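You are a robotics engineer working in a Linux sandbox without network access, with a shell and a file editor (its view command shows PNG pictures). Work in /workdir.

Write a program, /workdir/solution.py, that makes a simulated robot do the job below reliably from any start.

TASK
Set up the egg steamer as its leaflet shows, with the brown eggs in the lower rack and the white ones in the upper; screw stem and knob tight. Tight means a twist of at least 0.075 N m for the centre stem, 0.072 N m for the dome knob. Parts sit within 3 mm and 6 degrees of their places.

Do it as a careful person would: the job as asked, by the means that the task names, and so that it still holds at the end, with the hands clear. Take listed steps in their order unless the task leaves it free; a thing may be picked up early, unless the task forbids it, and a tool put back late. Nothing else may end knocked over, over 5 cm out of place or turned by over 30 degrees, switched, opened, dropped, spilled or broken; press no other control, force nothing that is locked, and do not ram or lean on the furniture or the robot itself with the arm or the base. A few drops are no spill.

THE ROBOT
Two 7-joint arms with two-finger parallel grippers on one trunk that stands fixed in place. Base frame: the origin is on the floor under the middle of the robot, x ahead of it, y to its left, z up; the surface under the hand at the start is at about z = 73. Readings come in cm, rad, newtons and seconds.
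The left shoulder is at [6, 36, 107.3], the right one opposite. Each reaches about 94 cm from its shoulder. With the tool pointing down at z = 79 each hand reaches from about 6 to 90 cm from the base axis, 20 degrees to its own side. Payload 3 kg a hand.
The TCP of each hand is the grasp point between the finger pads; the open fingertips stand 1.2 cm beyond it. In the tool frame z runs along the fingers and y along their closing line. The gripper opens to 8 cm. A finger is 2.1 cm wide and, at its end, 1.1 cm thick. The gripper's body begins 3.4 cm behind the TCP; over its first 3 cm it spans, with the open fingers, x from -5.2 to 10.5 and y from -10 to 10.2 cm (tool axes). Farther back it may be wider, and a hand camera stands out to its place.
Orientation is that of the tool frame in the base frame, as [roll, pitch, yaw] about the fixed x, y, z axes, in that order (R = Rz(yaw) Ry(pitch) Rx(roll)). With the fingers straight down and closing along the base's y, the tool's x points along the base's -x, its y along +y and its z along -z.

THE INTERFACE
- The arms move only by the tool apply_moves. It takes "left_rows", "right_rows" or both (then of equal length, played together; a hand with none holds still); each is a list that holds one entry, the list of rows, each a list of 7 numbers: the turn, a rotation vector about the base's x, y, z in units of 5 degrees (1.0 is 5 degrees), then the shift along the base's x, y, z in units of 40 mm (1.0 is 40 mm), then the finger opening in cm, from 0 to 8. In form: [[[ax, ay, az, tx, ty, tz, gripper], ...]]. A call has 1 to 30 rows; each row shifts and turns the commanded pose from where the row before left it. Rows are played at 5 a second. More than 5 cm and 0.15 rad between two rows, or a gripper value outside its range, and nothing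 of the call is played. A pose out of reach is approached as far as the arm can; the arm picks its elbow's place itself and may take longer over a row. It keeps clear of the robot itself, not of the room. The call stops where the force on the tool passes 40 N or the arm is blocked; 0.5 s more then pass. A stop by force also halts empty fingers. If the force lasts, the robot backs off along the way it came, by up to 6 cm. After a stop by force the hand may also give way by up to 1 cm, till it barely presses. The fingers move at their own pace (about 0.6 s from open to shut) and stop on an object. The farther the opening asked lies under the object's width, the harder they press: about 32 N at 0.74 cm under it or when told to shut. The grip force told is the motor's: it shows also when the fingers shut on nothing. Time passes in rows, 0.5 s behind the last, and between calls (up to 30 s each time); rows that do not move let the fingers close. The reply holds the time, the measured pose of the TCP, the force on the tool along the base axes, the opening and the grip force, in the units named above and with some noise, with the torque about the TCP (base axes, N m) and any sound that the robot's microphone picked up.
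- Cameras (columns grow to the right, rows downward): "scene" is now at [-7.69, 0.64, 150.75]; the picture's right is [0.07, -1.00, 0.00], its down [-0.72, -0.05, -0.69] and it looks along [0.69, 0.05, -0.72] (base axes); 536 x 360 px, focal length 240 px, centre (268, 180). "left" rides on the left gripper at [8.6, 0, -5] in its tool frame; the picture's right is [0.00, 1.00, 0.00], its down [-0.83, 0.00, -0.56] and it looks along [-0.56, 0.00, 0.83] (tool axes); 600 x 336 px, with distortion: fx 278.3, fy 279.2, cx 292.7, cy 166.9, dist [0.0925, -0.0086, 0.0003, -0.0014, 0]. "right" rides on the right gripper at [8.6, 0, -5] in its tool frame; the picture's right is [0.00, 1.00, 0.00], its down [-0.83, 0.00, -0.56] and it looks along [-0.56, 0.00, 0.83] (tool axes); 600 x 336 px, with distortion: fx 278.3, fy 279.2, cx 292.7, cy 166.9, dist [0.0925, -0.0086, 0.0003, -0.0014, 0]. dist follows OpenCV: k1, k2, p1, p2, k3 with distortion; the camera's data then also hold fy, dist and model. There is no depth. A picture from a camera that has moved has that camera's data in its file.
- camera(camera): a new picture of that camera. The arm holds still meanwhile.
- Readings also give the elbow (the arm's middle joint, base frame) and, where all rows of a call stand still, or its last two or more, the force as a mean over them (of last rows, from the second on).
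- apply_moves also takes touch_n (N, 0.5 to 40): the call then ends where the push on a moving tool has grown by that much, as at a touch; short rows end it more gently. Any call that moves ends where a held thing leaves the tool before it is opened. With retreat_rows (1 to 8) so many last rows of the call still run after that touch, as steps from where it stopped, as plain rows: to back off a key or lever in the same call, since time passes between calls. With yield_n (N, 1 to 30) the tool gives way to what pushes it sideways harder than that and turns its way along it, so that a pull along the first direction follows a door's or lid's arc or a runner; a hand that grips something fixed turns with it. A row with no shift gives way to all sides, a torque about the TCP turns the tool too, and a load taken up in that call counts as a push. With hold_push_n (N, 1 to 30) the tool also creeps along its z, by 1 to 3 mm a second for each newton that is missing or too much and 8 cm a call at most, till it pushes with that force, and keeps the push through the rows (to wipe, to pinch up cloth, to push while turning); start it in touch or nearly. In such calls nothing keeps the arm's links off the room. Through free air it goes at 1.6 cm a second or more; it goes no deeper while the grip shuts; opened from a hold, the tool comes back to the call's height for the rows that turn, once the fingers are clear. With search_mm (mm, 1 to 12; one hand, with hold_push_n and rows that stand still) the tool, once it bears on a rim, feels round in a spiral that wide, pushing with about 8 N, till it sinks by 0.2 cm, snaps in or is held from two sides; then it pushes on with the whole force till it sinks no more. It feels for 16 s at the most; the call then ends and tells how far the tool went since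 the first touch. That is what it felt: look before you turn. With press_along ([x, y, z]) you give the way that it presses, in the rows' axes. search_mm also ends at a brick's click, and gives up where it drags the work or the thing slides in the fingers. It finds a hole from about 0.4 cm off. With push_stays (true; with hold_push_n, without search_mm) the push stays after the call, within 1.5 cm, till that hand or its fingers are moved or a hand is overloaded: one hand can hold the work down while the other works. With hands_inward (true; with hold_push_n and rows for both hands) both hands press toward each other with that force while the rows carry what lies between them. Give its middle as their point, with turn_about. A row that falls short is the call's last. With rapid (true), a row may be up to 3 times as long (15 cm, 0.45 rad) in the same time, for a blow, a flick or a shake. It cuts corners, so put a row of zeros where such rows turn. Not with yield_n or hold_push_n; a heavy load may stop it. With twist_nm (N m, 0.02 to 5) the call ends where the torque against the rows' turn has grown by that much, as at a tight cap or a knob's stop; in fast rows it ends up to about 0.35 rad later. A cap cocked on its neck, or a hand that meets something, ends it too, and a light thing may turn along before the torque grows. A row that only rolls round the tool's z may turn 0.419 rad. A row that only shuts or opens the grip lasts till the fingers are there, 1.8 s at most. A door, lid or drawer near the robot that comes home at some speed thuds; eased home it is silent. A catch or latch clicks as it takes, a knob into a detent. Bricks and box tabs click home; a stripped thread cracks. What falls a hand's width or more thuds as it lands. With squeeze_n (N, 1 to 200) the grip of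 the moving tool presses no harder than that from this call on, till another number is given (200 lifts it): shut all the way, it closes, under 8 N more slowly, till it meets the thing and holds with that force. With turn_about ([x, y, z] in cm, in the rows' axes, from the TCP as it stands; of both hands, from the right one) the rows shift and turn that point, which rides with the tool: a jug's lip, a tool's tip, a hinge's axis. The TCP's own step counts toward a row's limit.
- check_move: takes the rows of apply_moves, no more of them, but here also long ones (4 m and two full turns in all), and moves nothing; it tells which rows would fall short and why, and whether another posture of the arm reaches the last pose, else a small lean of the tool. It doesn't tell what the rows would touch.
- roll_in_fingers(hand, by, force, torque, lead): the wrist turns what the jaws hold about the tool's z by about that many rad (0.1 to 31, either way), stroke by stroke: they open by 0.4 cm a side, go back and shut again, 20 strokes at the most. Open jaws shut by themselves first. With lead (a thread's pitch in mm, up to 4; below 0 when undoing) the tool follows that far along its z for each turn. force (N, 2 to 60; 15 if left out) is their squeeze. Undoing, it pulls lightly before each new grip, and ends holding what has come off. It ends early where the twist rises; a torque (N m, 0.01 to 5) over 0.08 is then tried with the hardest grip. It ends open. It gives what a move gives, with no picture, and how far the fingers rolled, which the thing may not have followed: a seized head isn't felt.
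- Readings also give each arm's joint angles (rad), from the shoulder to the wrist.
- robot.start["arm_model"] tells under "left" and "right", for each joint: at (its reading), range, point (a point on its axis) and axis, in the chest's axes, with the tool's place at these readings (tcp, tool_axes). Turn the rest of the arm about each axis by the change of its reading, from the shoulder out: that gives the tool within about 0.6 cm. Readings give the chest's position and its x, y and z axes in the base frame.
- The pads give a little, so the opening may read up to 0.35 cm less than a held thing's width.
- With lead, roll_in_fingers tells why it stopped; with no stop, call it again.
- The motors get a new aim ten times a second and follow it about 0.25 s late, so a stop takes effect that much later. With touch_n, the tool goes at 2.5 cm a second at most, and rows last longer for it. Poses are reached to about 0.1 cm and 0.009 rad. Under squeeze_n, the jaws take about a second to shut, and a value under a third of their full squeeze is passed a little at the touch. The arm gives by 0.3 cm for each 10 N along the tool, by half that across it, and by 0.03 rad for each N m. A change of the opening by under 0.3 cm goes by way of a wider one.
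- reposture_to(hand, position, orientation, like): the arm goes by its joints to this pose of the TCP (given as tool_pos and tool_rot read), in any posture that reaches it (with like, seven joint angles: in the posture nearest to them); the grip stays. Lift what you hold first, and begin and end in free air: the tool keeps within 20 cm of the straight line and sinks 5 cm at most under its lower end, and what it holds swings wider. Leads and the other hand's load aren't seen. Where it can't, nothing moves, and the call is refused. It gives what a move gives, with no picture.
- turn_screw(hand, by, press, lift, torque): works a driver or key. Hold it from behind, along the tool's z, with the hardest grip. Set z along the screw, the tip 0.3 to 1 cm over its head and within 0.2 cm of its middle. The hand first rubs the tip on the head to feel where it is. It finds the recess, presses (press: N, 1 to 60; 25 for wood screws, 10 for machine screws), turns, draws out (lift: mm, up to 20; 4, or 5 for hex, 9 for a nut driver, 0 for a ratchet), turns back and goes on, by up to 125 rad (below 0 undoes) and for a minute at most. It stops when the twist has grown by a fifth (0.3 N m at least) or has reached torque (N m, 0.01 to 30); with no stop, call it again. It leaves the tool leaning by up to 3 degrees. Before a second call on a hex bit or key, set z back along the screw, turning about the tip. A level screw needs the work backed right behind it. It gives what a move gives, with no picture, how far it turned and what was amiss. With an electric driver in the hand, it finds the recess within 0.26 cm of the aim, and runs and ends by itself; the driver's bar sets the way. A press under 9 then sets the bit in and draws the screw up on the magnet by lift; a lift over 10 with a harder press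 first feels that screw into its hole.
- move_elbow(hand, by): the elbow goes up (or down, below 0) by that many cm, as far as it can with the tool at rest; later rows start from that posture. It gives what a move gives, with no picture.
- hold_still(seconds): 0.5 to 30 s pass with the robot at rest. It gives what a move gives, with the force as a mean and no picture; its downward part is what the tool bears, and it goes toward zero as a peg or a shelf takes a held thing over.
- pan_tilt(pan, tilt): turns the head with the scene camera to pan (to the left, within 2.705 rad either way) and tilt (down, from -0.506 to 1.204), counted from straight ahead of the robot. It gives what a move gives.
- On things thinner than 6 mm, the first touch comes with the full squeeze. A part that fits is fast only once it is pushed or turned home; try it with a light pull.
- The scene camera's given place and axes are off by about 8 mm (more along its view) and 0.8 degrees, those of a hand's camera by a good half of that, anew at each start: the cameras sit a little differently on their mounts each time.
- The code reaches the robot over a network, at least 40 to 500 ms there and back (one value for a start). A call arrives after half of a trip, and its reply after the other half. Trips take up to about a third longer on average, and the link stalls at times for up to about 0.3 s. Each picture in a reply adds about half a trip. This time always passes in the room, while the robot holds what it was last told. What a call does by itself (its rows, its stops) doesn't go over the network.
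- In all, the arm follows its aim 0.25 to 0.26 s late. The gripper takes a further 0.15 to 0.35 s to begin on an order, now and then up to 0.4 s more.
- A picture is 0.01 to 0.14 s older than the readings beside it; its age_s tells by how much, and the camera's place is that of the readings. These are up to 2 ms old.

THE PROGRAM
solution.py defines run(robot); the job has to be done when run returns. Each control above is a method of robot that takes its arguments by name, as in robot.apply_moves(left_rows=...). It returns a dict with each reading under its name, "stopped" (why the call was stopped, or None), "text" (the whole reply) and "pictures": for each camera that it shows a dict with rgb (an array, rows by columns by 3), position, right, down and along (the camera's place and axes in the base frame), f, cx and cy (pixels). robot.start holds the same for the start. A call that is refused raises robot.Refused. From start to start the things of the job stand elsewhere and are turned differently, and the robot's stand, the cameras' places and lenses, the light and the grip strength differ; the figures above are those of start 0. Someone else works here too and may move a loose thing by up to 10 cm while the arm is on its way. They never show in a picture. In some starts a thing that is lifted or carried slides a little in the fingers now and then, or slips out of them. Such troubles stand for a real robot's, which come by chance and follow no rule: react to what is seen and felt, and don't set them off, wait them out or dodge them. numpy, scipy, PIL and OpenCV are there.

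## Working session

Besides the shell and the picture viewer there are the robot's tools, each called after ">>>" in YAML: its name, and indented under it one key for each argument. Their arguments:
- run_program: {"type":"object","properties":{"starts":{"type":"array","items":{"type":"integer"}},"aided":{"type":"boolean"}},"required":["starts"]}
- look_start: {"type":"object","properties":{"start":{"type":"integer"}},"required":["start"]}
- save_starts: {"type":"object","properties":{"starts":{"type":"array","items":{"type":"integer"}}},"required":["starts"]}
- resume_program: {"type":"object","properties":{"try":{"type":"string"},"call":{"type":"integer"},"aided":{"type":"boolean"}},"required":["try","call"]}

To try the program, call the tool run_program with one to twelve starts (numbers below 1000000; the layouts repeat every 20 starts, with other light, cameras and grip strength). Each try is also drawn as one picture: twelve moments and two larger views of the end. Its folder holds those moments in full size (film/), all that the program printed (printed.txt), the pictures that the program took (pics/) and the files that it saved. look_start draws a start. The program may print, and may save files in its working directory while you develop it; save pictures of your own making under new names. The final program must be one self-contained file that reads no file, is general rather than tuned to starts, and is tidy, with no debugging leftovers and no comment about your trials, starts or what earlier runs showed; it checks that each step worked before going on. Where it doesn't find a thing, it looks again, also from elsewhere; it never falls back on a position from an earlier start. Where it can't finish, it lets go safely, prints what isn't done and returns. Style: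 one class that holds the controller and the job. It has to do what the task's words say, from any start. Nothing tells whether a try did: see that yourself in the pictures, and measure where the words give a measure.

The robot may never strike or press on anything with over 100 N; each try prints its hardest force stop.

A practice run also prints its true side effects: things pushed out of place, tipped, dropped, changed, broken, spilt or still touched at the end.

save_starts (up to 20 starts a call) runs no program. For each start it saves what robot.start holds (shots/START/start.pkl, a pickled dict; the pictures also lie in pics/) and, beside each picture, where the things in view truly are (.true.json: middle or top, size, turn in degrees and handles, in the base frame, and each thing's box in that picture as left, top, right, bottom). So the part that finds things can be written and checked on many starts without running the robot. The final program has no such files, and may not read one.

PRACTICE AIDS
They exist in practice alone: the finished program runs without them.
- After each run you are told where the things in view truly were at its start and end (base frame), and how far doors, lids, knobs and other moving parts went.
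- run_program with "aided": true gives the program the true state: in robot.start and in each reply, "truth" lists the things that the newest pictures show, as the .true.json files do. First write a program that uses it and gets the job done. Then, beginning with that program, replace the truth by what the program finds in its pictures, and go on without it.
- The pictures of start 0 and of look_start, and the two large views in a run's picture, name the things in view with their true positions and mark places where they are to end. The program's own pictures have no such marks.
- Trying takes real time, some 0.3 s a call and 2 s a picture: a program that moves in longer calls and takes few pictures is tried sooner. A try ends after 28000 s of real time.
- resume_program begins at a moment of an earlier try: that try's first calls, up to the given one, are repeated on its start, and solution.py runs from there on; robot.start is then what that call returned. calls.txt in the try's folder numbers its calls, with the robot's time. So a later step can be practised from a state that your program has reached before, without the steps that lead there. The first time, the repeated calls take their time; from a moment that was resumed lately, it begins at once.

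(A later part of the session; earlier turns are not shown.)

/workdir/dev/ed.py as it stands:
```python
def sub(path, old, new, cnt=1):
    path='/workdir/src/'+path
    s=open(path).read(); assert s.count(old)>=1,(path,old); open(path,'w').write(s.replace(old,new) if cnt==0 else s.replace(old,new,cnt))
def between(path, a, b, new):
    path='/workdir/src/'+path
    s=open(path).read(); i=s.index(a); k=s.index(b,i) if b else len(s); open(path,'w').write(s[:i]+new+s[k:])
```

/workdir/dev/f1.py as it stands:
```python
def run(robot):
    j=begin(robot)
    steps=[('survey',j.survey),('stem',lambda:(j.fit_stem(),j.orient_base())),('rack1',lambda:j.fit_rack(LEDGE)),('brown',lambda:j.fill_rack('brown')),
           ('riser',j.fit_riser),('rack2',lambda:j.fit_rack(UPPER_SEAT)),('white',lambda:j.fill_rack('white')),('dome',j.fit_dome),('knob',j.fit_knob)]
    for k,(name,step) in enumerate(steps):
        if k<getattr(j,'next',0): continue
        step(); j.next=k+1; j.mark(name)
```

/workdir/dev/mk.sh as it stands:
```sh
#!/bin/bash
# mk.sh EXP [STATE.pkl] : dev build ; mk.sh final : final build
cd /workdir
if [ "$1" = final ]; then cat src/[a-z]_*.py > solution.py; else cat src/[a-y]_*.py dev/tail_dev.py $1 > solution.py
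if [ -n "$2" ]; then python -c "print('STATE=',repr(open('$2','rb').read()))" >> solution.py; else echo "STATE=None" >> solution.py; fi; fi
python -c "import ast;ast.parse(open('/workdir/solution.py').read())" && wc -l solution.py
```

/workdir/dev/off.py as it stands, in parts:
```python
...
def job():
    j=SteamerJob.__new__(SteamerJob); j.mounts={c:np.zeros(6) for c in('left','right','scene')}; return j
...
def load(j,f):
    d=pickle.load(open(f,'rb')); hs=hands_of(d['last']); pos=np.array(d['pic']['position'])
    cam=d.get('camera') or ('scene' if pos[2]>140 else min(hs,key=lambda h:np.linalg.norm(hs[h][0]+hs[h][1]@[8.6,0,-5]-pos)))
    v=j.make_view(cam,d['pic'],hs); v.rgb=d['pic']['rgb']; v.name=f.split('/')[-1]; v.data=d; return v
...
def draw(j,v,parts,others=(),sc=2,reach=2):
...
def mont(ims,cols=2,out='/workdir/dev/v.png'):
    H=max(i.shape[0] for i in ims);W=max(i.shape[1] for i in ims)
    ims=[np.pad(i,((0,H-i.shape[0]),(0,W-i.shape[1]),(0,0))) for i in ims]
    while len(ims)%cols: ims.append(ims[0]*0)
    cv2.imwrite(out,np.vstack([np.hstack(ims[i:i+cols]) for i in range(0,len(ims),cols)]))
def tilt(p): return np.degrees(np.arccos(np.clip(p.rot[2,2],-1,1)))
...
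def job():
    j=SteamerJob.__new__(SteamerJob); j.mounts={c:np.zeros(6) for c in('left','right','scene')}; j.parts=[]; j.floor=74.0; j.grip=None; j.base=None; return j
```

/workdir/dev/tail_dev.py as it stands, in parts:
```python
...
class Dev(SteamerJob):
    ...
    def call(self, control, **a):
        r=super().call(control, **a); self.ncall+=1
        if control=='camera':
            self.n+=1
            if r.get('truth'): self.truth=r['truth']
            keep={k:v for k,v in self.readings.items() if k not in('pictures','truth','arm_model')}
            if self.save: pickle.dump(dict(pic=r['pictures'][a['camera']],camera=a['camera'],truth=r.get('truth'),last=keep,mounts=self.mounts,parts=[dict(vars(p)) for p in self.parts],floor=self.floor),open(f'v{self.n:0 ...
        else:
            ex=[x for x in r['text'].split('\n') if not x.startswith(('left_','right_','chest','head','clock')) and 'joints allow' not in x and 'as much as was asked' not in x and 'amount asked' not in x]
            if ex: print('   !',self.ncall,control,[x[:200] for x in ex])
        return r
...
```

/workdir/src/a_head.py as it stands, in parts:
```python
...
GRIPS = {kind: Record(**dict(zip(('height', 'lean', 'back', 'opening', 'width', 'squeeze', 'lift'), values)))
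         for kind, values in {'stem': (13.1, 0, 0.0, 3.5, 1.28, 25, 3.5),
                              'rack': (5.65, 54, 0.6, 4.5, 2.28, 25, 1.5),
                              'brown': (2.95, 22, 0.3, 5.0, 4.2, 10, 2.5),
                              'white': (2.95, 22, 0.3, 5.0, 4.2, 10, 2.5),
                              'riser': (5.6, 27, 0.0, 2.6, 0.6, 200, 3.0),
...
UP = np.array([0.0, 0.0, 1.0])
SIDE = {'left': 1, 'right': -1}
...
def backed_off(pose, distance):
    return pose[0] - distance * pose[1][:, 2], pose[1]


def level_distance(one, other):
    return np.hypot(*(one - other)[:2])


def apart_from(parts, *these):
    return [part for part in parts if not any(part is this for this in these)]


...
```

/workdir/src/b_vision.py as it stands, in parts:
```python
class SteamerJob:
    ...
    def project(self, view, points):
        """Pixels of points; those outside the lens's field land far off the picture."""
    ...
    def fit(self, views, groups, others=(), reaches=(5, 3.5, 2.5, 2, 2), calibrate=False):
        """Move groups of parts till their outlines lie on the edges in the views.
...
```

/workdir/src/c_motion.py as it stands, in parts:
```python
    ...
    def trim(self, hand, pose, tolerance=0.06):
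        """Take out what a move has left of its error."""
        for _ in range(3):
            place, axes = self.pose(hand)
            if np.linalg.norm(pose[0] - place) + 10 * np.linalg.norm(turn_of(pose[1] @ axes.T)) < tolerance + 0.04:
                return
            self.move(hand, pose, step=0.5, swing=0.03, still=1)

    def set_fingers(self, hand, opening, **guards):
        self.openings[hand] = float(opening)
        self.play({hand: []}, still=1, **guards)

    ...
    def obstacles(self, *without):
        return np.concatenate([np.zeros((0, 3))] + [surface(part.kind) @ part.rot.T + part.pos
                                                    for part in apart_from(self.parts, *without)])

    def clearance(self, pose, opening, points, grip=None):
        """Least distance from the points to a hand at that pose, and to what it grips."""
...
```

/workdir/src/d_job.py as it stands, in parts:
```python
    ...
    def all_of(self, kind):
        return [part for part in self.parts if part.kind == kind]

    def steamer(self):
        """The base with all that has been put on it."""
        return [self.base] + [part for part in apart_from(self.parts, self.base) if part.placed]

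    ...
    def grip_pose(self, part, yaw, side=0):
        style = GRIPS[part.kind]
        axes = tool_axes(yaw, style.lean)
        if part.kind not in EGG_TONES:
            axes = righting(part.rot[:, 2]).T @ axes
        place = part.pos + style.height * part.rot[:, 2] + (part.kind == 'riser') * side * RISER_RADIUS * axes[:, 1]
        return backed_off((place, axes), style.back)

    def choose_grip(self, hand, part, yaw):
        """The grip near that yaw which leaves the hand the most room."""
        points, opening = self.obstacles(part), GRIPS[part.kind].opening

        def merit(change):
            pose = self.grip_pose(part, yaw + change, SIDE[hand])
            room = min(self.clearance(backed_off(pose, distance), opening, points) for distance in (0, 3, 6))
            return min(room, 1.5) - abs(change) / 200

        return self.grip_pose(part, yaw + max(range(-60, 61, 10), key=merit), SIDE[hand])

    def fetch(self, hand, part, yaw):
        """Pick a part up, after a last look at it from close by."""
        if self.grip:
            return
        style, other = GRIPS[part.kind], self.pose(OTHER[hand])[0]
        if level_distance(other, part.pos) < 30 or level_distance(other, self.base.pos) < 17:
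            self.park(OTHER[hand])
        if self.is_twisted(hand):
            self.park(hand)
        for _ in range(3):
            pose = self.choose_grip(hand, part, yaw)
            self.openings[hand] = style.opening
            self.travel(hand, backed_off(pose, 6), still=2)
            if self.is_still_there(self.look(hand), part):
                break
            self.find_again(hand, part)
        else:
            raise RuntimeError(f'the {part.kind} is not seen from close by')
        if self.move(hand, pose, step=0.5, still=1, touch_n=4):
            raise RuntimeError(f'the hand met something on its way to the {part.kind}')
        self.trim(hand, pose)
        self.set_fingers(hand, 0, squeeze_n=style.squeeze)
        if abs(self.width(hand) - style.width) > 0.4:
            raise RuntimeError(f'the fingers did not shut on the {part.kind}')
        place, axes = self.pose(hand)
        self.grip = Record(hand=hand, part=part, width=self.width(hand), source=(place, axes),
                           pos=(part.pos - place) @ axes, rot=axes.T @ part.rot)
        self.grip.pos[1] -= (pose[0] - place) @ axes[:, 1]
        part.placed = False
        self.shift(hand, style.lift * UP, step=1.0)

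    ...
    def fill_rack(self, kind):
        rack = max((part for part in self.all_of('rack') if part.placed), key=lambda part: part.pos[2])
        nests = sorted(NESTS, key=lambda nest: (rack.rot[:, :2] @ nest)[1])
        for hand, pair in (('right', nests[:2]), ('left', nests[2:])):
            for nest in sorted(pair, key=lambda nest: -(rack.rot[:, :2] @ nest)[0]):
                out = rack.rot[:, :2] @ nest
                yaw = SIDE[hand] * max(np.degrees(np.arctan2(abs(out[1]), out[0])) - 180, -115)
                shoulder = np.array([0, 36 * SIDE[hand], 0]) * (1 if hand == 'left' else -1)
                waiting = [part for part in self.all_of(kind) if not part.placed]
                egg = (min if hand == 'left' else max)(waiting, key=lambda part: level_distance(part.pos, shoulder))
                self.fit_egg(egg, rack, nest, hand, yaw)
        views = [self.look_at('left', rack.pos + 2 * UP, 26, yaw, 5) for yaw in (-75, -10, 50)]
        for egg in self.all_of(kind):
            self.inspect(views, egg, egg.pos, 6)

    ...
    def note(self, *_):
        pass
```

```bash
cd /workdir; python - <<'E'
import sys; sys.path.insert(0,'dev')
from ed import *
sub('a_head.py',"(2.95, 22, 0.3, 5.0, 4.2, 10, 2.5)","(2.95, 20, 0.6, 5.0, 4.2, 10, 2.5)",0)
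between('d_job.py','    def choose_grip','    def fetch','''    def choose_grip(self, hand, part, yaw):
        """The grip near that yaw which leaves the hand the most room: its merit and its pose."""
        points, style = self.obstacles(part), GRIPS[part.kind]
        choices = []
        for change in range(-60, 61, 5):
            pose = self.grip_pose(part, yaw + change, SIDE[hand])
            room = min(self.clearance(backed_off(pose, distance), style.opening, points) for distance in (0, 2, 5))
            choices.append((min(room, 1.5) - abs(change) / 400, pose))
        return max(choices, key=lambda choice: choice[0])

''')
sub('d_job.py',"pose = self.choose_grip(hand, part, yaw)\n","pose = self.choose_grip(hand, part, yaw)[1]\n")
sub('d_job.py','''                shoulder = np.array([0, 36 * SIDE[hand], 0]) * (1 if hand == 'left' else -1)
                waiting = [part for part in self.all_of(kind) if not part.placed]
                egg = (min if hand == 'left' else max)(waiting, key=lambda part: level_distance(part.pos, shoulder))
''','''                egg = max((part for part in self.all_of(kind) if not part.placed),
                          key=lambda part: self.choose_grip(hand, part, -45 * SIDE[hand])[0])
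''')
sub('d_job.py',"        self.trim(hand, pose)\n        self.set_fingers(hand, 0, squeeze_n=style.squeeze)\n","        self.trim(hand, pose)\n        self.set_fingers(hand, 0, squeeze_n=style.squeeze)\n        self.note('took', 0, part.kind)\n")
s=open('dev/tail_dev.py').read()
s=s.replace("        r=super().call(control, **a); self.ncall+=1\n","        r=super().call(control, **a); self.ncall+=1\n        for h in SIDE:\n            if h+'_rows' in a: self.lasthand=h\n")
open('dev/tail_dev.py','w').write(s)
E
dev/mk.sh dev/f1.py
```

```text
1199 solution.py
```

>>> run_program:
  starts: [5,0]
  aided: true

```text
start 5: the program crashed; ended at 325 s after 180 calls; force stops 0; side effects: steamer egg00 is still touched; picture: runs/024_start5/film.png
truly, at the start (base frame, cm): steamer base middle [69.0, 4.5, 77.0], turned -90.0 degrees; egg rack middle [72.4, -28.3, 77.4], turned -90.0 degrees; brown egg middle [53.5, -8.9, 77.4], turned -90.0 degrees; brown egg middle [60.5, -8.9, 77.4], turned -90.0 degrees; brown egg middle [67.5, -8.9, 77.4], turned -90.0 degrees; brown egg middle [74.5, -8.9, 77.4], turned -90.0 degrees; egg rack middle [55.6, -28.3, 77.4], turned -90.0 degrees; white egg middle [53.5, -15.7, 77.4], turned -90.0 degrees; white egg middle [60.5, -15.7, 77.4], turned -90.0 degrees; white egg middle [67.5, -15.7, 77.4], turned -90.0 degrees; white egg middle [74.5, -15.7, 77.4], turned -90.0 degrees; riser ring middle [72.6, 36.0, 77.7], turned -90.0 degrees; steamer dome middle [55.4, 36.0, 78.3], turned -90.0 degrees; centre stem middle [70.0, 19.5, 82.5], turned -90.0 degrees; dome knob middle [59.0, 19.5, 75.2], turned -90.0 degrees; pulp egg holder middle [64.0, -12.3, 75.1], turned -90.0 degrees
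truly, at the end (base frame, cm): steamer base middle [69.2, 4.7, 77.0], turned -93.0 degrees; egg rack middle [72.4, -28.3, 77.4], turned -90.0 degrees; brown egg middle [72.1, 1.6, 80.9], turned -35.0 degrees; brown egg middle [66.1, 1.9, 80.9], turned -129.0 degrees; brown egg middle [67.5, -8.9, 77.4], turned -90.0 degrees; brown egg middle [74.5, -8.9, 77.4], turned -90.0 degrees; egg rack middle [69.2, 4.8, 82.4], turned -94.0 degrees; white egg middle [53.5, -15.7, 77.4], turned -90.0 degrees; white egg middle [60.5, -15.7, 77.4], turned -90.0 degrees; white egg middle [67.5, -15.7, 77.4], turned -90.0 degrees; white egg middle [74.5, -15.7, 77.4], turned -90.0 degrees; steamer dome middle [55.4, 36.0, 78.3], turned -90.0 degrees; dome knob middle [59.0, 19.5, 75.2], turned -90.0 degrees; pulp egg holder middle [64.0, -12.3, 75.1], turned -90.0 degrees; slate grey board middle [64.0, 4.5, 73.6], turned -90.0 degrees; egg steamer leaflet middle [94.9, -4.5, 86.3], turned -90.0 degrees
n  p [53.38, -8.99, 78.09] yaw 60 F [1.2, -0.4, 1.4] Mz 0.01 w 4.18 9.5
[143 v27 t262] load brown d [0.0, -0.13, 0.02] tilt 0.2 yaw 55 sh 0.81/80 err[0.1, -0.1, 0.0] T(tilt 0 yaw 55 foot 79.5) | base [69.22, 4.71, 74.19] 0.79
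[147 v28 t266] load brown d [0.03, 0.14, -0.03] tilt 0.2 yaw 55 sh 0.74/85 err[0.0, 0.0, -0.0] T(tilt 0 yaw 55 foot 79.1) | base [69.23, 4.74, 74.18] 0.79
[151 v28 t273] lower 3.479 True h 4.00 p [72.17, 1.36, 81.66] yaw 115 F [0.2, -0.4, -0.7] Mz -0.02 w 4.15 9.8
[156 v29 t283] there brown d [-0.02, -0.04, -0.01] tilt 0.0 yaw 0 sh 0.91/100 err[-0.0, 0.0, 0.0] T(tilt 0 yaw 0 foot 74.6) | base err[0.0, 0.1, 0.0] T(tilt 0 yaw 0 foot 74.6) 
[161 v29 t291] took 0.0 brown  p [60.49, -9.03, 78.13] yaw 80 F [0.0, -0.4, -0.1] Mz 0.03 w 4.11 10.0
[165 v30 t297] load brown d [-0.08, -0.02, 0.03] tilt 0.1 yaw -39 sh 0.81/81 err[-0.1, 0.1, 0.1] T(tilt 0 yaw -39 foot 79.4) | base [69.3, 4.75, 74.17] 0.80
[169 v31 t301] load brown d [0.01, 0.0, 0.0] tilt 0.4 yaw -39 sh 0.84/82 err[-0.1, 0.0, 0.1] T(tilt 1 yaw -39 foot 79.0) | base [69.33, 4.77, 74.17] 0.81
[173 v31 t307] lower 3.479 True h 4.03 p [65.97, 1.85, 81.68] yaw 41 F [-1.5, 0.4, -0.8] Mz 0.01 w 4.11 10.3
[179 v32 t321] there brown d [0.02, -0.08, 0.04] tilt 0.0 yaw 0 sh 0.92/98 err[0.0, 0.0, 0.1] T(tilt 0 yaw 0 foot 74.6) | base err[0.0, 0.1, 0.0] T(tilt 0 yaw 0 foot 74.6) 
Traceback (most recent call last):
  File "solution.py", line 1198, in run
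    step(); j.next=k+1; j.mark(name)
    ~~~~^^
  File "solution.py", line 1194, in <lambda>
    steps=[('survey',j.survey),('stem',lambda:(j.fit_stem(),j.orient_base())),('rack1',lambda:j.fit_rack(LEDGE)),('brown',lambda:j.fill_rack('brown')),
                                                                                                                                 ~~~~~~~~~~~^^^^^^^^^
  File "solution.py", line 1071, in fill_rack
    self.fit_egg(egg, rack, nest, hand, yaw)
    ~~~~~~~~~~~~^^^^^^^^^^^^^^^^^^^^^^^^^^^^
  File "solution.py", line 1054, in fit_egg
    self.fetch(hand, egg, -45 * SIDE[hand])
    ~~~~~~~~~~^^^^^^^^^^^^^^^^^^^^^^^^^^^^^
  File "solution.py", line 845, in fetch
    raise RuntimeError(f'the hand met something on its way to the {part.kind}')
RuntimeError: the hand met something on its way to the brown

start 0: the program crashed; ended at 241 s after 122 calls; force stops 0; side effects: steamer rack1 is still touched; picture: runs/024_start0/film.png
truly, at the start (base frame, cm): steamer base middle [69.0, 4.5, 77.0], turned -90.0 degrees; egg rack middle [72.4, -28.3, 77.4], turned -90.0 degrees; brown egg middle [53.5, -8.9, 77.4], turned -90.0 degrees; brown egg middle [60.5, -8.9, 77.4], turned -90.0 degrees; brown egg middle [67.5, -8.9, 77.4], turned -90.0 degrees; brown egg middle [74.5, -8.9, 77.4], turned -90.0 degrees; egg rack middle [55.6, -28.3, 77.4], turned -90.0 degrees; white egg middle [53.5, -15.7, 77.4], turned -90.0 degrees; white egg middle [60.5, -15.7, 77.4], turned -90.0 degrees; white egg middle [67.5, -15.7, 77.4], turned -90.0 degrees; white egg middle [74.5, -15.7, 77.4], turned -90.0 degrees; riser ring middle [72.6, 36.0, 77.7], turned -90.0 degrees; steamer dome middle [55.4, 36.0, 78.3], turned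 -90.0 degrees; centre stem middle [70.0, 19.5, 82.5], turned -90.0 degrees; dome knob middle [59.0, 19.5, 75.2], turned -90.0 degrees; pulp egg holder middle [64.0, -12.3, 75.1], turned -90.0 degrees
truly, at the end (base frame, cm): steamer base middle [69.0, 4.5, 77.0], turned -91.0 degrees; egg rack middle [72.4, -28.3, 77.4], turned -90.0 degrees; brown egg middle [53.5, -8.9, 77.4], turned -90.0 degrees; brown egg middle [60.5, -8.9, 77.4], turned -90.0 degrees; brown egg middle [67.5, -8.9, 77.4], turned -90.0 degrees; brown egg middle [74.5, -8.9, 77.4], turned -90.0 degrees; egg rack middle [68.9, 4.4, 83.0], turned -91.0 degrees; white egg middle [53.5, -15.7, 77.4], turned -90.0 degrees; white egg middle [60.5, -15.7, 77.4], turned -90.0 degrees; white egg middle [67.5, -15.7, 77.4], turned -90.0 degrees; white egg middle [74.5, -15.7, 77.4], turned -90.0 degrees; riser ring middle [72.6, 36.0, 77.7], turned -90.0 degrees; steamer dome middle [55.4, 36.0, 78.3], turned -90.0 degrees; centre stem middle [69.0, 4.5, 86.9], turned -90.0 degrees; dome knob middle [59.0, 19.5, 75.2], turned -90.0 degrees; slate grey board middle [64.0, 4.5, 73.6], turned -90.0 degrees
.4] Mz -0.03 w 1.24 32.1
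[95 v17 t187] inspect stem d [0.03, -0.04, -0.06] tilt 0.1 yaw -0 sh 0.84/204 err[-0.0, -0.1, 0.0] T(tilt 0 yaw 0 foot 78.8) | base [68.94, 4.41, 74.3] err[-0.1, -0.1, 0.2] T(tilt 0 yaw -1 foot 74.2)
[97 v18 t190] yaw -1.0 0  p [56.06, 6.79, 95.23] yaw -10 F [-0.7, -0.4, -0.5] Mz -0.01 w 7.97 0.0
=== stem done at call 97 t 189.9 cpu 39 q [0.5, 0.2, 0.1, 2.3, -0.2, 0.5, 0.5] [0.1, 0.1, 0.3, 2.2, 0.5, 0.6, -1.2]
[100 v19 t196] there rack d [0.1, 0.13, -0.1] tilt 0.1 yaw 0 sh 0.49/674 err[0.2, 0.1, 0.0] T(tilt 0 yaw 0 foot 74.2) | base err[0.1, -0.1, 0.1] T(tilt 0 yaw 0 foot 74.2) 
[105 v19 t206] took 0.0 rack  p [55.41, -28.78, 80.36] yaw 45 F [0.5, -0.8, -0.3] Mz 0.02 w 2.26 23.6
[110 v21 t216] load rack d [0.01, -0.11, -0.13] tilt 0.3 yaw -1 sh 0.62/1093 err[0.1, -0.1, -0.0] T(tilt 0 yaw -1 foot 96.3) | base [68.88, 4.42, 74.3] 0.83
[114 v23 t220] load rack d [0.03, 0.01, -0.03] tilt 0.3 yaw -1 sh 0.63/1096 err[0.0, -0.1, -0.0] T(tilt 0 yaw -1 foot 95.6) | base [68.88, 4.42, 74.3] 0.85
[118 v23 t228] lower 20.0 False h 19.95 p [68.52, 4.17, 100.45] yaw 44 F [0.1, -0.1, -0.3] Mz -0.02 w 2.26 23.8
[119 v23 t230] lower 18.3 False h 18.38 p [68.61, 4.12, 98.88] yaw 44 F [0.1, 0.3, 0.1] Mz -0.01 w 2.26 24.0
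[120 v23 t233] lower 16.8 False h 16.71 p [68.55, 4.14, 97.21] yaw 44 F [0.9, -0.8, -1.4] Mz 0.0 w 2.26 23.4
[121 v23 t240] lower 5.6 False h 5.58 p [68.55, 4.07, 86.08] yaw 44 F [2.4, 0.4, -0.8] Mz -0.01 w 2.26 23.7
[122 v23 t241] lower 4.7 True h 5.51 p [68.58, 4.11, 86.01] yaw 44 F [0.9, 0.2, 0.7] Mz 0.0 w 2.26 23.6
Traceback (most recent call last):
  File "solution.py", line 1198, in run
    step(); j.next=k+1; j.mark(name)
    ~~~~^^
  File "solution.py", line 1194, in <lambda>
    steps=[('survey',j.survey),('stem',lambda:(j.fit_stem(),j.orient_base())),('rack1',lambda:j.fit_rack(LEDGE)),('brown',lambda:j.fill_rack('brown')),
                                                                                              ~~~~~~~~~~^^^^^^^
  File "solution.py", line 1044, in fit_rack
    self.seat(height, 0.3)
    ~~~~~~~~~^^^^^^^^^^^^^
  File "solution.py", line 922, in seat
    raise RuntimeError(f'the {self.grip.part.kind} stands {self.load_height() - height:.1f} cm high')
RuntimeError: the rack stands 0.5 cm high
```

```bash
cd /workdir; for s in 0 5; do echo == $s; cat runs/024_start$s/printed.txt | cut -c1-230 | head -42| grep -v "grip \|stroke"; done; ls runs/024_start5/film; ls runs/024_start5/pics | tail -4
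```

```text
== 0
=== survey done at call 18 t 17.4 cpu 38 q [0.4, 0.0, 0.1, 2.4, -0.1, 0.7, 0.9] [0.0, -0.1, 0.2, 2.5, 0.1, 0.7, -0.3]
[20 v13 t51] there stem d [-0.07, 0.06, 0.03] tilt 0.0 yaw 0 sh 0.82/105 err[-0.1, 0.0, 0.2] T(tilt 0 yaw 0 foot 74.5) | base err[-0.0, -0.0, 0.2] T(tilt 0 yaw 0 foot 74.5) 
[25 v13 t60] took 0.0 stem  p [70.08, 19.55, 87.72] yaw -30 F [-1.1, -0.6, 0.3] Mz 0.03 w 1.29 21.2
[31 v15 t68] load stem d [0.01, -0.09, -0.04] tilt 0.5 yaw 0 sh 0.83/168 err[-0.0, -0.0, 0.1] T(tilt 0 yaw 0 foot 80.5) | base [68.97, 4.46, 74.31] 0.76
[35 v15 t75] lower 5.15 False h 5.18 p [69.06, 4.45, 92.63] yaw -30 F [0.6, 0.2, -0.7] Mz -0.03 w 1.29 21.9
[36 v15 t76] lower 4.7 True h 4.99 p [69.04, 4.49, 92.44] yaw -30 F [1.1, 0.9, -1.4] Mz -0.04 w 1.29 21.5
[38 v15 t80] back 0.0 0 h 5.01 p [69.04, 4.54, 92.46] yaw 77 F [0.0, 1.0, -0.1] Mz 0.0 w 1.3 11.0
[39 v15 t81] lower 4.709 True h 5.02 p [69.01, 4.52, 92.47] yaw 77 F [0.2, 0.1, 0.8] Mz 0.03 w 1.29 10.9
[40 v15 t86] first 0.0 0 h 4.97 p [68.98, 4.52, 92.42] yaw -220 F [0.8, -0.6, -2.5] Mz 0.0 w 1.29 11.1
[41 v15 t88] pull 4.97 0 h 4.97 p [69.0, 4.51, 92.42] yaw -220 F [-0.5, 0.5, -1.0] Mz -0.01 w 1.29 10.5
[79 v15 t166] home 0.0 False  p [69.01, 4.48, 91.92] yaw -10 F [1.0, -2.4, 1.0] Mz 0.1 w 1.28 31.8
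[89 v15 t179] twist -0.018 0  p [69.0, 4.48, 92.05] yaw 50 F [-3.4, 2.0, -0.2] Mz -0.04 w 1.25 32.2
[90 v15 t182] slow 0.0 True  p [68.99, 4.5, 92.05] yaw 46 F [-0.5, -0.3, 0.4] Mz -0.03 w 1.24 32.1
[90 v15 t182] tight 0.0 left  p [68.99, 4.5, 92.05] yaw 46 F [-0.5, -0.3, 0.4] Mz -0.03 w 1.24 32.1
[95 v17 t187] inspect stem d [0.03, -0.04, -0.06] tilt 0.1 yaw -0 sh 0.84/204 err[-0.0, -0.1, 0.0] T(tilt 0 yaw 0 foot 78.8) | base [68.94, 4.41, 74.3] err[-0.1, -0.1, 0.2] T(tilt 0 yaw -1 foot 74.2)
[97 v18 t190] yaw -1.0 0  p [56.06, 6.79, 95.23] yaw -10 F [-0.7, -0.4, -0.5] Mz -0.01 w 7.97 0.0
=== stem done at call 97 t 189.9 cpu 39 q [0.5, 0.2, 0.1, 2.3, -0.2, 0.5, 0.5] [0.1, 0.1, 0.3, 2.2, 0.5, 0.6, -1.2]
[100 v19 t196] there rack d [0.1, 0.13, -0.1] tilt 0.1 yaw 0 sh 0.49/674 err[0.2, 0.1, 0.0] T(tilt 0 yaw 0 foot 74.2) | base err[0.1, -0.1, 0.1] T(tilt 0 yaw 0 foot 74.2) 
[105 v19 t206] took 0.0 rack  p [55.41, -28.78, 80.36] yaw 45 F [0.5, -0.8, -0.3] Mz 0.02 w 2.26 23.6
[110 v21 t216] load rack d [0.01, -0.11, -0.13] tilt 0.3 yaw -1 sh 0.62/1093 err[0.1, -0.1, -0.0] T(tilt 0 yaw -1 foot 96.3) | base [68.88, 4.42, 74.3] 0.83
[114 v23 t220] load rack d [0.03, 0.01, -0.03] tilt 0.3 yaw -1 sh 0.63/1096 err[0.0, -0.1, -0.0] T(tilt 0 yaw -1 foot 95.6) | base [68.88, 4.42, 74.3] 0.85
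[118 v23 t228] lower 20.0 False h 19.95 p [68.52, 4.17, 100.45] yaw 44 F [0.1, -0.1, -0.3] Mz -0.02 w 2.26 23.8
[119 v23 t230] lower 18.3 False h 18.38 p [68.61, 4.12, 98.88] yaw 44 F [0.1, 0.3, 0.1] Mz -0.01 w 2.26 24.0
[120 v23 t233] lower 16.8 False h 16.71 p [68.55, 4.14, 97.21] yaw 44 F [0.9, -0.8, -1.4] Mz 0.0 w 2.26 23.4
[121 v23 t240] lower 5.6 False h 5.58 p [68.55, 4.07, 86.08] yaw 44 F [2.4, 0.4, -0.8] Mz -0.01 w 2.26 23.7
[122 v23 t241] lower 4.7 True h 5.51 p [68.58, 4.11, 86.01] yaw 44 F [0.9, 0.2, 0.7] Mz 0.0 w 2.26 23.6
Traceback (most recent call last):
  File "solution.py", line 1198, in run
== 5
=== survey done at call 18 t 15.2 cpu 37 q [0.4, 0.0, 0.1, 2.4, -0.1, 0.7, 0.9] [0.0, -0.1, 0.2, 2.5, 0.1, 0.7, -0.2]
[20 v13 t48] there stem d [0.03, -0.02, 0.09] tilt 0.0 yaw -0 sh 0.86/111 err[0.0, 0.0, 0.2] T(tilt 0 yaw 0 foot 74.5) | base err[-0.0, 0.0, 0.1] T(tilt 0 yaw 0 foot 74.5) 
[25 v13 t56] took 0.0 stem  p [69.96, 19.58, 87.58] yaw -30 F [-0.2, -0.5, 0.5] Mz 0.0 w 1.33 21.2
[31 v15 t63] load stem d [-0.02, -0.03, -0.29] tilt 0.2 yaw 0 sh 0.87/166 err[0.1, 0.1, -0.2] T(tilt 0 yaw 0 foot 80.5) | base [69.05, 4.51, 74.22] 0.78
[35 v15 t70] lower 5.15 False h 5.23 p [68.95, 4.44, 92.81] yaw -30 F [0.5, 0.1, -0.8] Mz -0.02 w 1.33 20.6
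[36 v15 t72] lower 4.7 True h 4.73 p [69.0, 4.52, 92.31] yaw -30 F [-3.3, 1.6, -1.9] Mz -0.03 w 1.33 21.5
[38 v15 t75] back 0.0 0 h 4.80 p [69.02, 4.49, 92.38] yaw 77 F [-2.8, 2.1, 0.0] Mz -0.02 w 1.31 11.5
[39 v15 t76] lower 4.5 True h 4.80 p [69.02, 4.49, 92.38] yaw 77 F [-3.4, 1.6, 0.0] Mz -0.02 w 1.34 11.7
[40 v15 t81] first 0.0 0 h 4.94 p [69.23, 4.14, 92.52] yaw -220 F [-3.5, 3.2, 0.7] Mz 0.0 w 1.34 11.8
[41 v15 t83] pull 4.941 0 h 4.93 p [69.24, 4.1, 92.51] yaw -220 F [-3.0, 2.3, -0.4] Mz -0.01 w 1.34 12.2
[82 v15 t158] home 0.0 False  p [69.18, 4.61, 91.93] yaw -7 F [-1.1, 1.9, 0.1] Mz 0.08 w 1.34 20.7
[92 v15 t170] twist -0.015 0  p [69.06, 4.47, 91.95] yaw 53 F [1.9, -1.9, -0.3] Mz -0.05 w 1.31 21.2
[93 v15 t176] slow 0.0 True  p [69.03, 4.5, 91.95] yaw 41 F [0.0, -0.4, 0.1] Mz -0.06 w 1.3 20.3
[93 v15 t176] tight 0.0 left  p [69.03, 4.5, 91.95] yaw 41 F [0.0, -0.4, 0.1] Mz -0.06 w 1.3 20.3
[98 v17 t180] inspect stem d [0.21, 0.16, -0.04] tilt 0.0 yaw -0 sh 0.89/211 err[0.1, -0.0, -0.1] T(tilt 0 yaw -3 foot 78.8) | base [69.27, 4.65, 74.23] err[0.1, -0.0, 0.1] T(tilt 0 yaw -3 foot 74.2)
[100 v18 t182] yaw -4.0 0  p [56.47, 6.85, 94.99] yaw -10 F [-0.3, 0.5, -0.2] Mz 0.0 w 7.95 0.1
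=== stem done at call 100 t 182.5 cpu 38 q [0.5, 0.2, 0.1, 2.3, -0.2, 0.5, 0.5] [0.1, 0.1, 0.3, 2.2, 0.5, 0.5, -1.2]
[103 v19 t188] there rack d [0.06, 0.04, -0.02] tilt 0.1 yaw 0 sh 0.67/592 err[0.1, 0.1, -0.0] T(tilt 0 yaw 0 foot 74.2) | base err[0.0, 0.1, 0.0] T(tilt 0 yaw 0 foot 74.2) 
[108 v19 t197] took 0.0 rack  p [55.27, -28.5, 80.24] yaw 47 F [0.1, 0.7, -0.4] Mz -0.05 w 2.28 20.7
[113 v21 t206] load rack d [-0.0, -0.05, -0.03] tilt 0.4 yaw -4 sh 0.63/1177 err[0.1, -0.0, 0.0] T(tilt 0 yaw -4 foot 96.4) | base [69.23, 4.63, 74.22] 0.90
[118 v23 t210] load rack d [-0.01, 0.04, -0.09] tilt 0.3 yaw -4 sh 0.64/1179 err[0.0, 0.0, -0.1] T(tilt 0 yaw -4 foot 95.6) | base [69.22, 4.65, 74.22] 0.89
[122 v23 t218] lower 20.0 False h 19.94 p [68.83, 4.38, 100.32] yaw 43 F [-0.7, 0.3, -0.1] Mz 0.01 w 2.28 20.6
[123 v23 t220] lower 18.3 False h 18.28 p [68.91, 4.37, 98.66] yaw 43 F [0.2, 0.6, -0.4] Mz 0.04 w 2.28 21.0
[124 v23 t223] lower 16.8 False h 16.93 p [68.87, 4.36, 97.31] yaw 43 F [0.7, 0.8, -0.5] Mz 0.0 w 2.28 20.6
[125 v23 t230] lower 5.6 False h 5.59 p [68.88, 4.36, 85.97] yaw 43 F [-0.3, 0.2, -0.6] Mz 0.0 w 2.28 21.2
[126 v23 t233] lower 4.7 True h 4.86 p [68.9, 4.41, 85.24] yaw 43 F [0.3, -0.1, 0.3] Mz -0.01 w 2.28 21.5
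[131 v25 t237] inspect rack d [-0.0, -0.02, -0.02] tilt 0.6 yaw -4 sh 0.74/870 err[-0.0, -0.1, -0.0] T(tilt 0 yaw -4 foot 79.2) | base [69.23, 4.61, 74.22] err[0.0, -0.1, 0.1] T(tilt 0 yaw -3 foot 74.2)
=== rack1 done at call 131 t 236.6 cpu 40 q [0.3, -0.1, -0.2, 2.2, 0.5, 0.8, -1.3] [0.6, 0.6, 0.0, 1.8, 2.5, 0.2, -2.6]
[134 v26 t247] there brown d [-0.04, -0.05, 0.01] tilt 0.0 yaw 0 sh 0.95/97 err[-0.0, 0.0, 0.0] T(tilt 0 yaw 0 foot 74.6) | base err[0.0, 0.0, 0.0] T(tilt 0 yaw 0 foot 74.6) 
[139 v26 t255] took 0.0 brown  p [53.38, -8.99, 78.09] yaw 60 F [1.2, -0.4, 1.4] Mz 0.01 w 4.18 9.5
[143 v27 t262] load brown d [0.0, -0.13, 0.02] tilt 0.2 yaw 55 sh 0.81/80 err[0.1, -0.1, 0.0] T(tilt 0 yaw 55 foot 79.5) | base [69.22, 4.71, 74.19] 0.79
[147 v28 t266] load brown d [0.03, 0.14, -0.03] tilt 0.2 yaw 55 sh 0.74/85 err[0.0, 0.0, -0.0] T(tilt 0 yaw 55 foot 79.1) | base [69.23, 4.74, 74.18] 0.79
00_0s.png
01_48s.png
02_66s.png
03_87s.png
04_107s.png
05_126s.png
06_141s.png
07_168s.png
08_203s.png
09_244s.png
10_291s.png
11_325s.png
198_right.json
198_right.png
209_left.json
209_left.png
```

View /workdir/runs/024_start5/film.png

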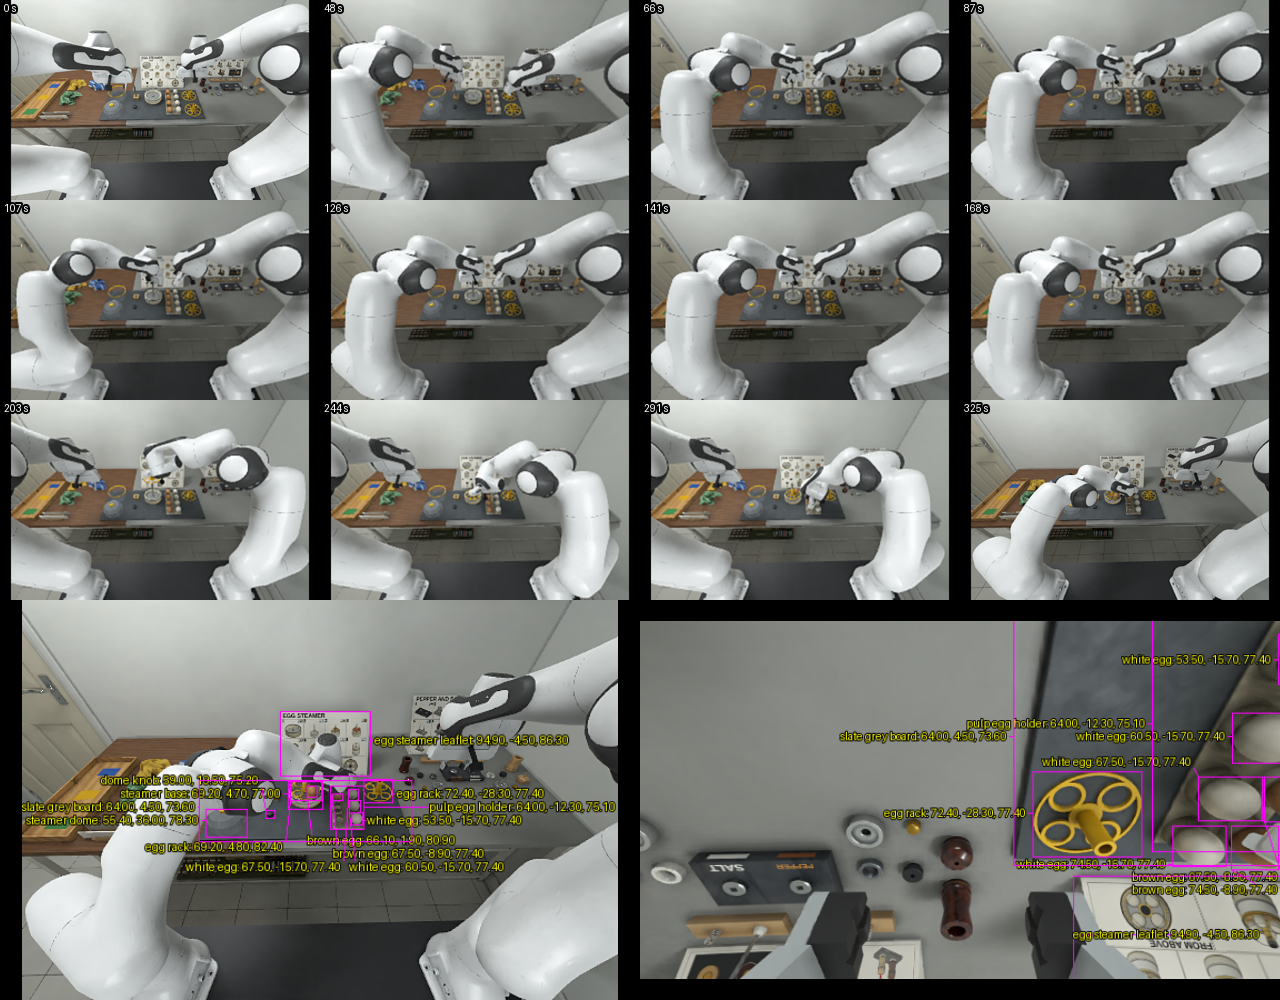

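```bash
cd /workdir/dev; cat > t7.py <<'E'
from off import *
import sys
run,idx,kind=sys.argv[1],[int(x) for x in sys.argv[2].split(',')],sys.argv[3]
j=job(); V=[load(j,f'/workdir/runs/{run}/v{i:03d}.pkl') for i in idx]
d=V[-1].data; j.mounts=d['mounts']; j.floor=d['floor']; j.parts=[Record(**p) for p in d['parts']]; j.base=j.all_of('base')[0]
hand=V[0].camera
p=min(j.all_of(kind),key=lambda p:np.linalg.norm(p.pos-V[0].hands[hand][0]))
sway=float(sys.argv[4]); b=p.pos.copy()
j.fit(V,[([p],(.3,.3,.3,sway,sway,3*(kind=='rack'))),(apart_from(j.steamer(),p),(.2,.2,.01,.01,.01,.01))],j.parts,reaches=(12,8,5,3,2,2))
print(p.pos,p.pos-b,tilt(p),p.share,p.sighted,j.base.pos)
ims=[draw(j,v,[p]+apart_from(j.steamer(),p),j.parts,sc=3) for v in V]
out=[]
for v,im in zip(V,ims):
    c=(v.size-1-j.project(v,p.pos+float(sys.argv[5])*UP))*3; x=int(np.clip(c[0]-450,0,900)); y=int(np.clip(c[1]-400,0,208)); out.append(im[y:y+800,x:x+900])
mont(out,2)
E
python t7.py 024_start5 14,15 stem 2 4
```

```text
[68.929  4.548 80.213] [-0.023 -0.035 -0.289] 0.20759383819341748 0.8674698795180723 166 [69.049  4.51  74.223]
```

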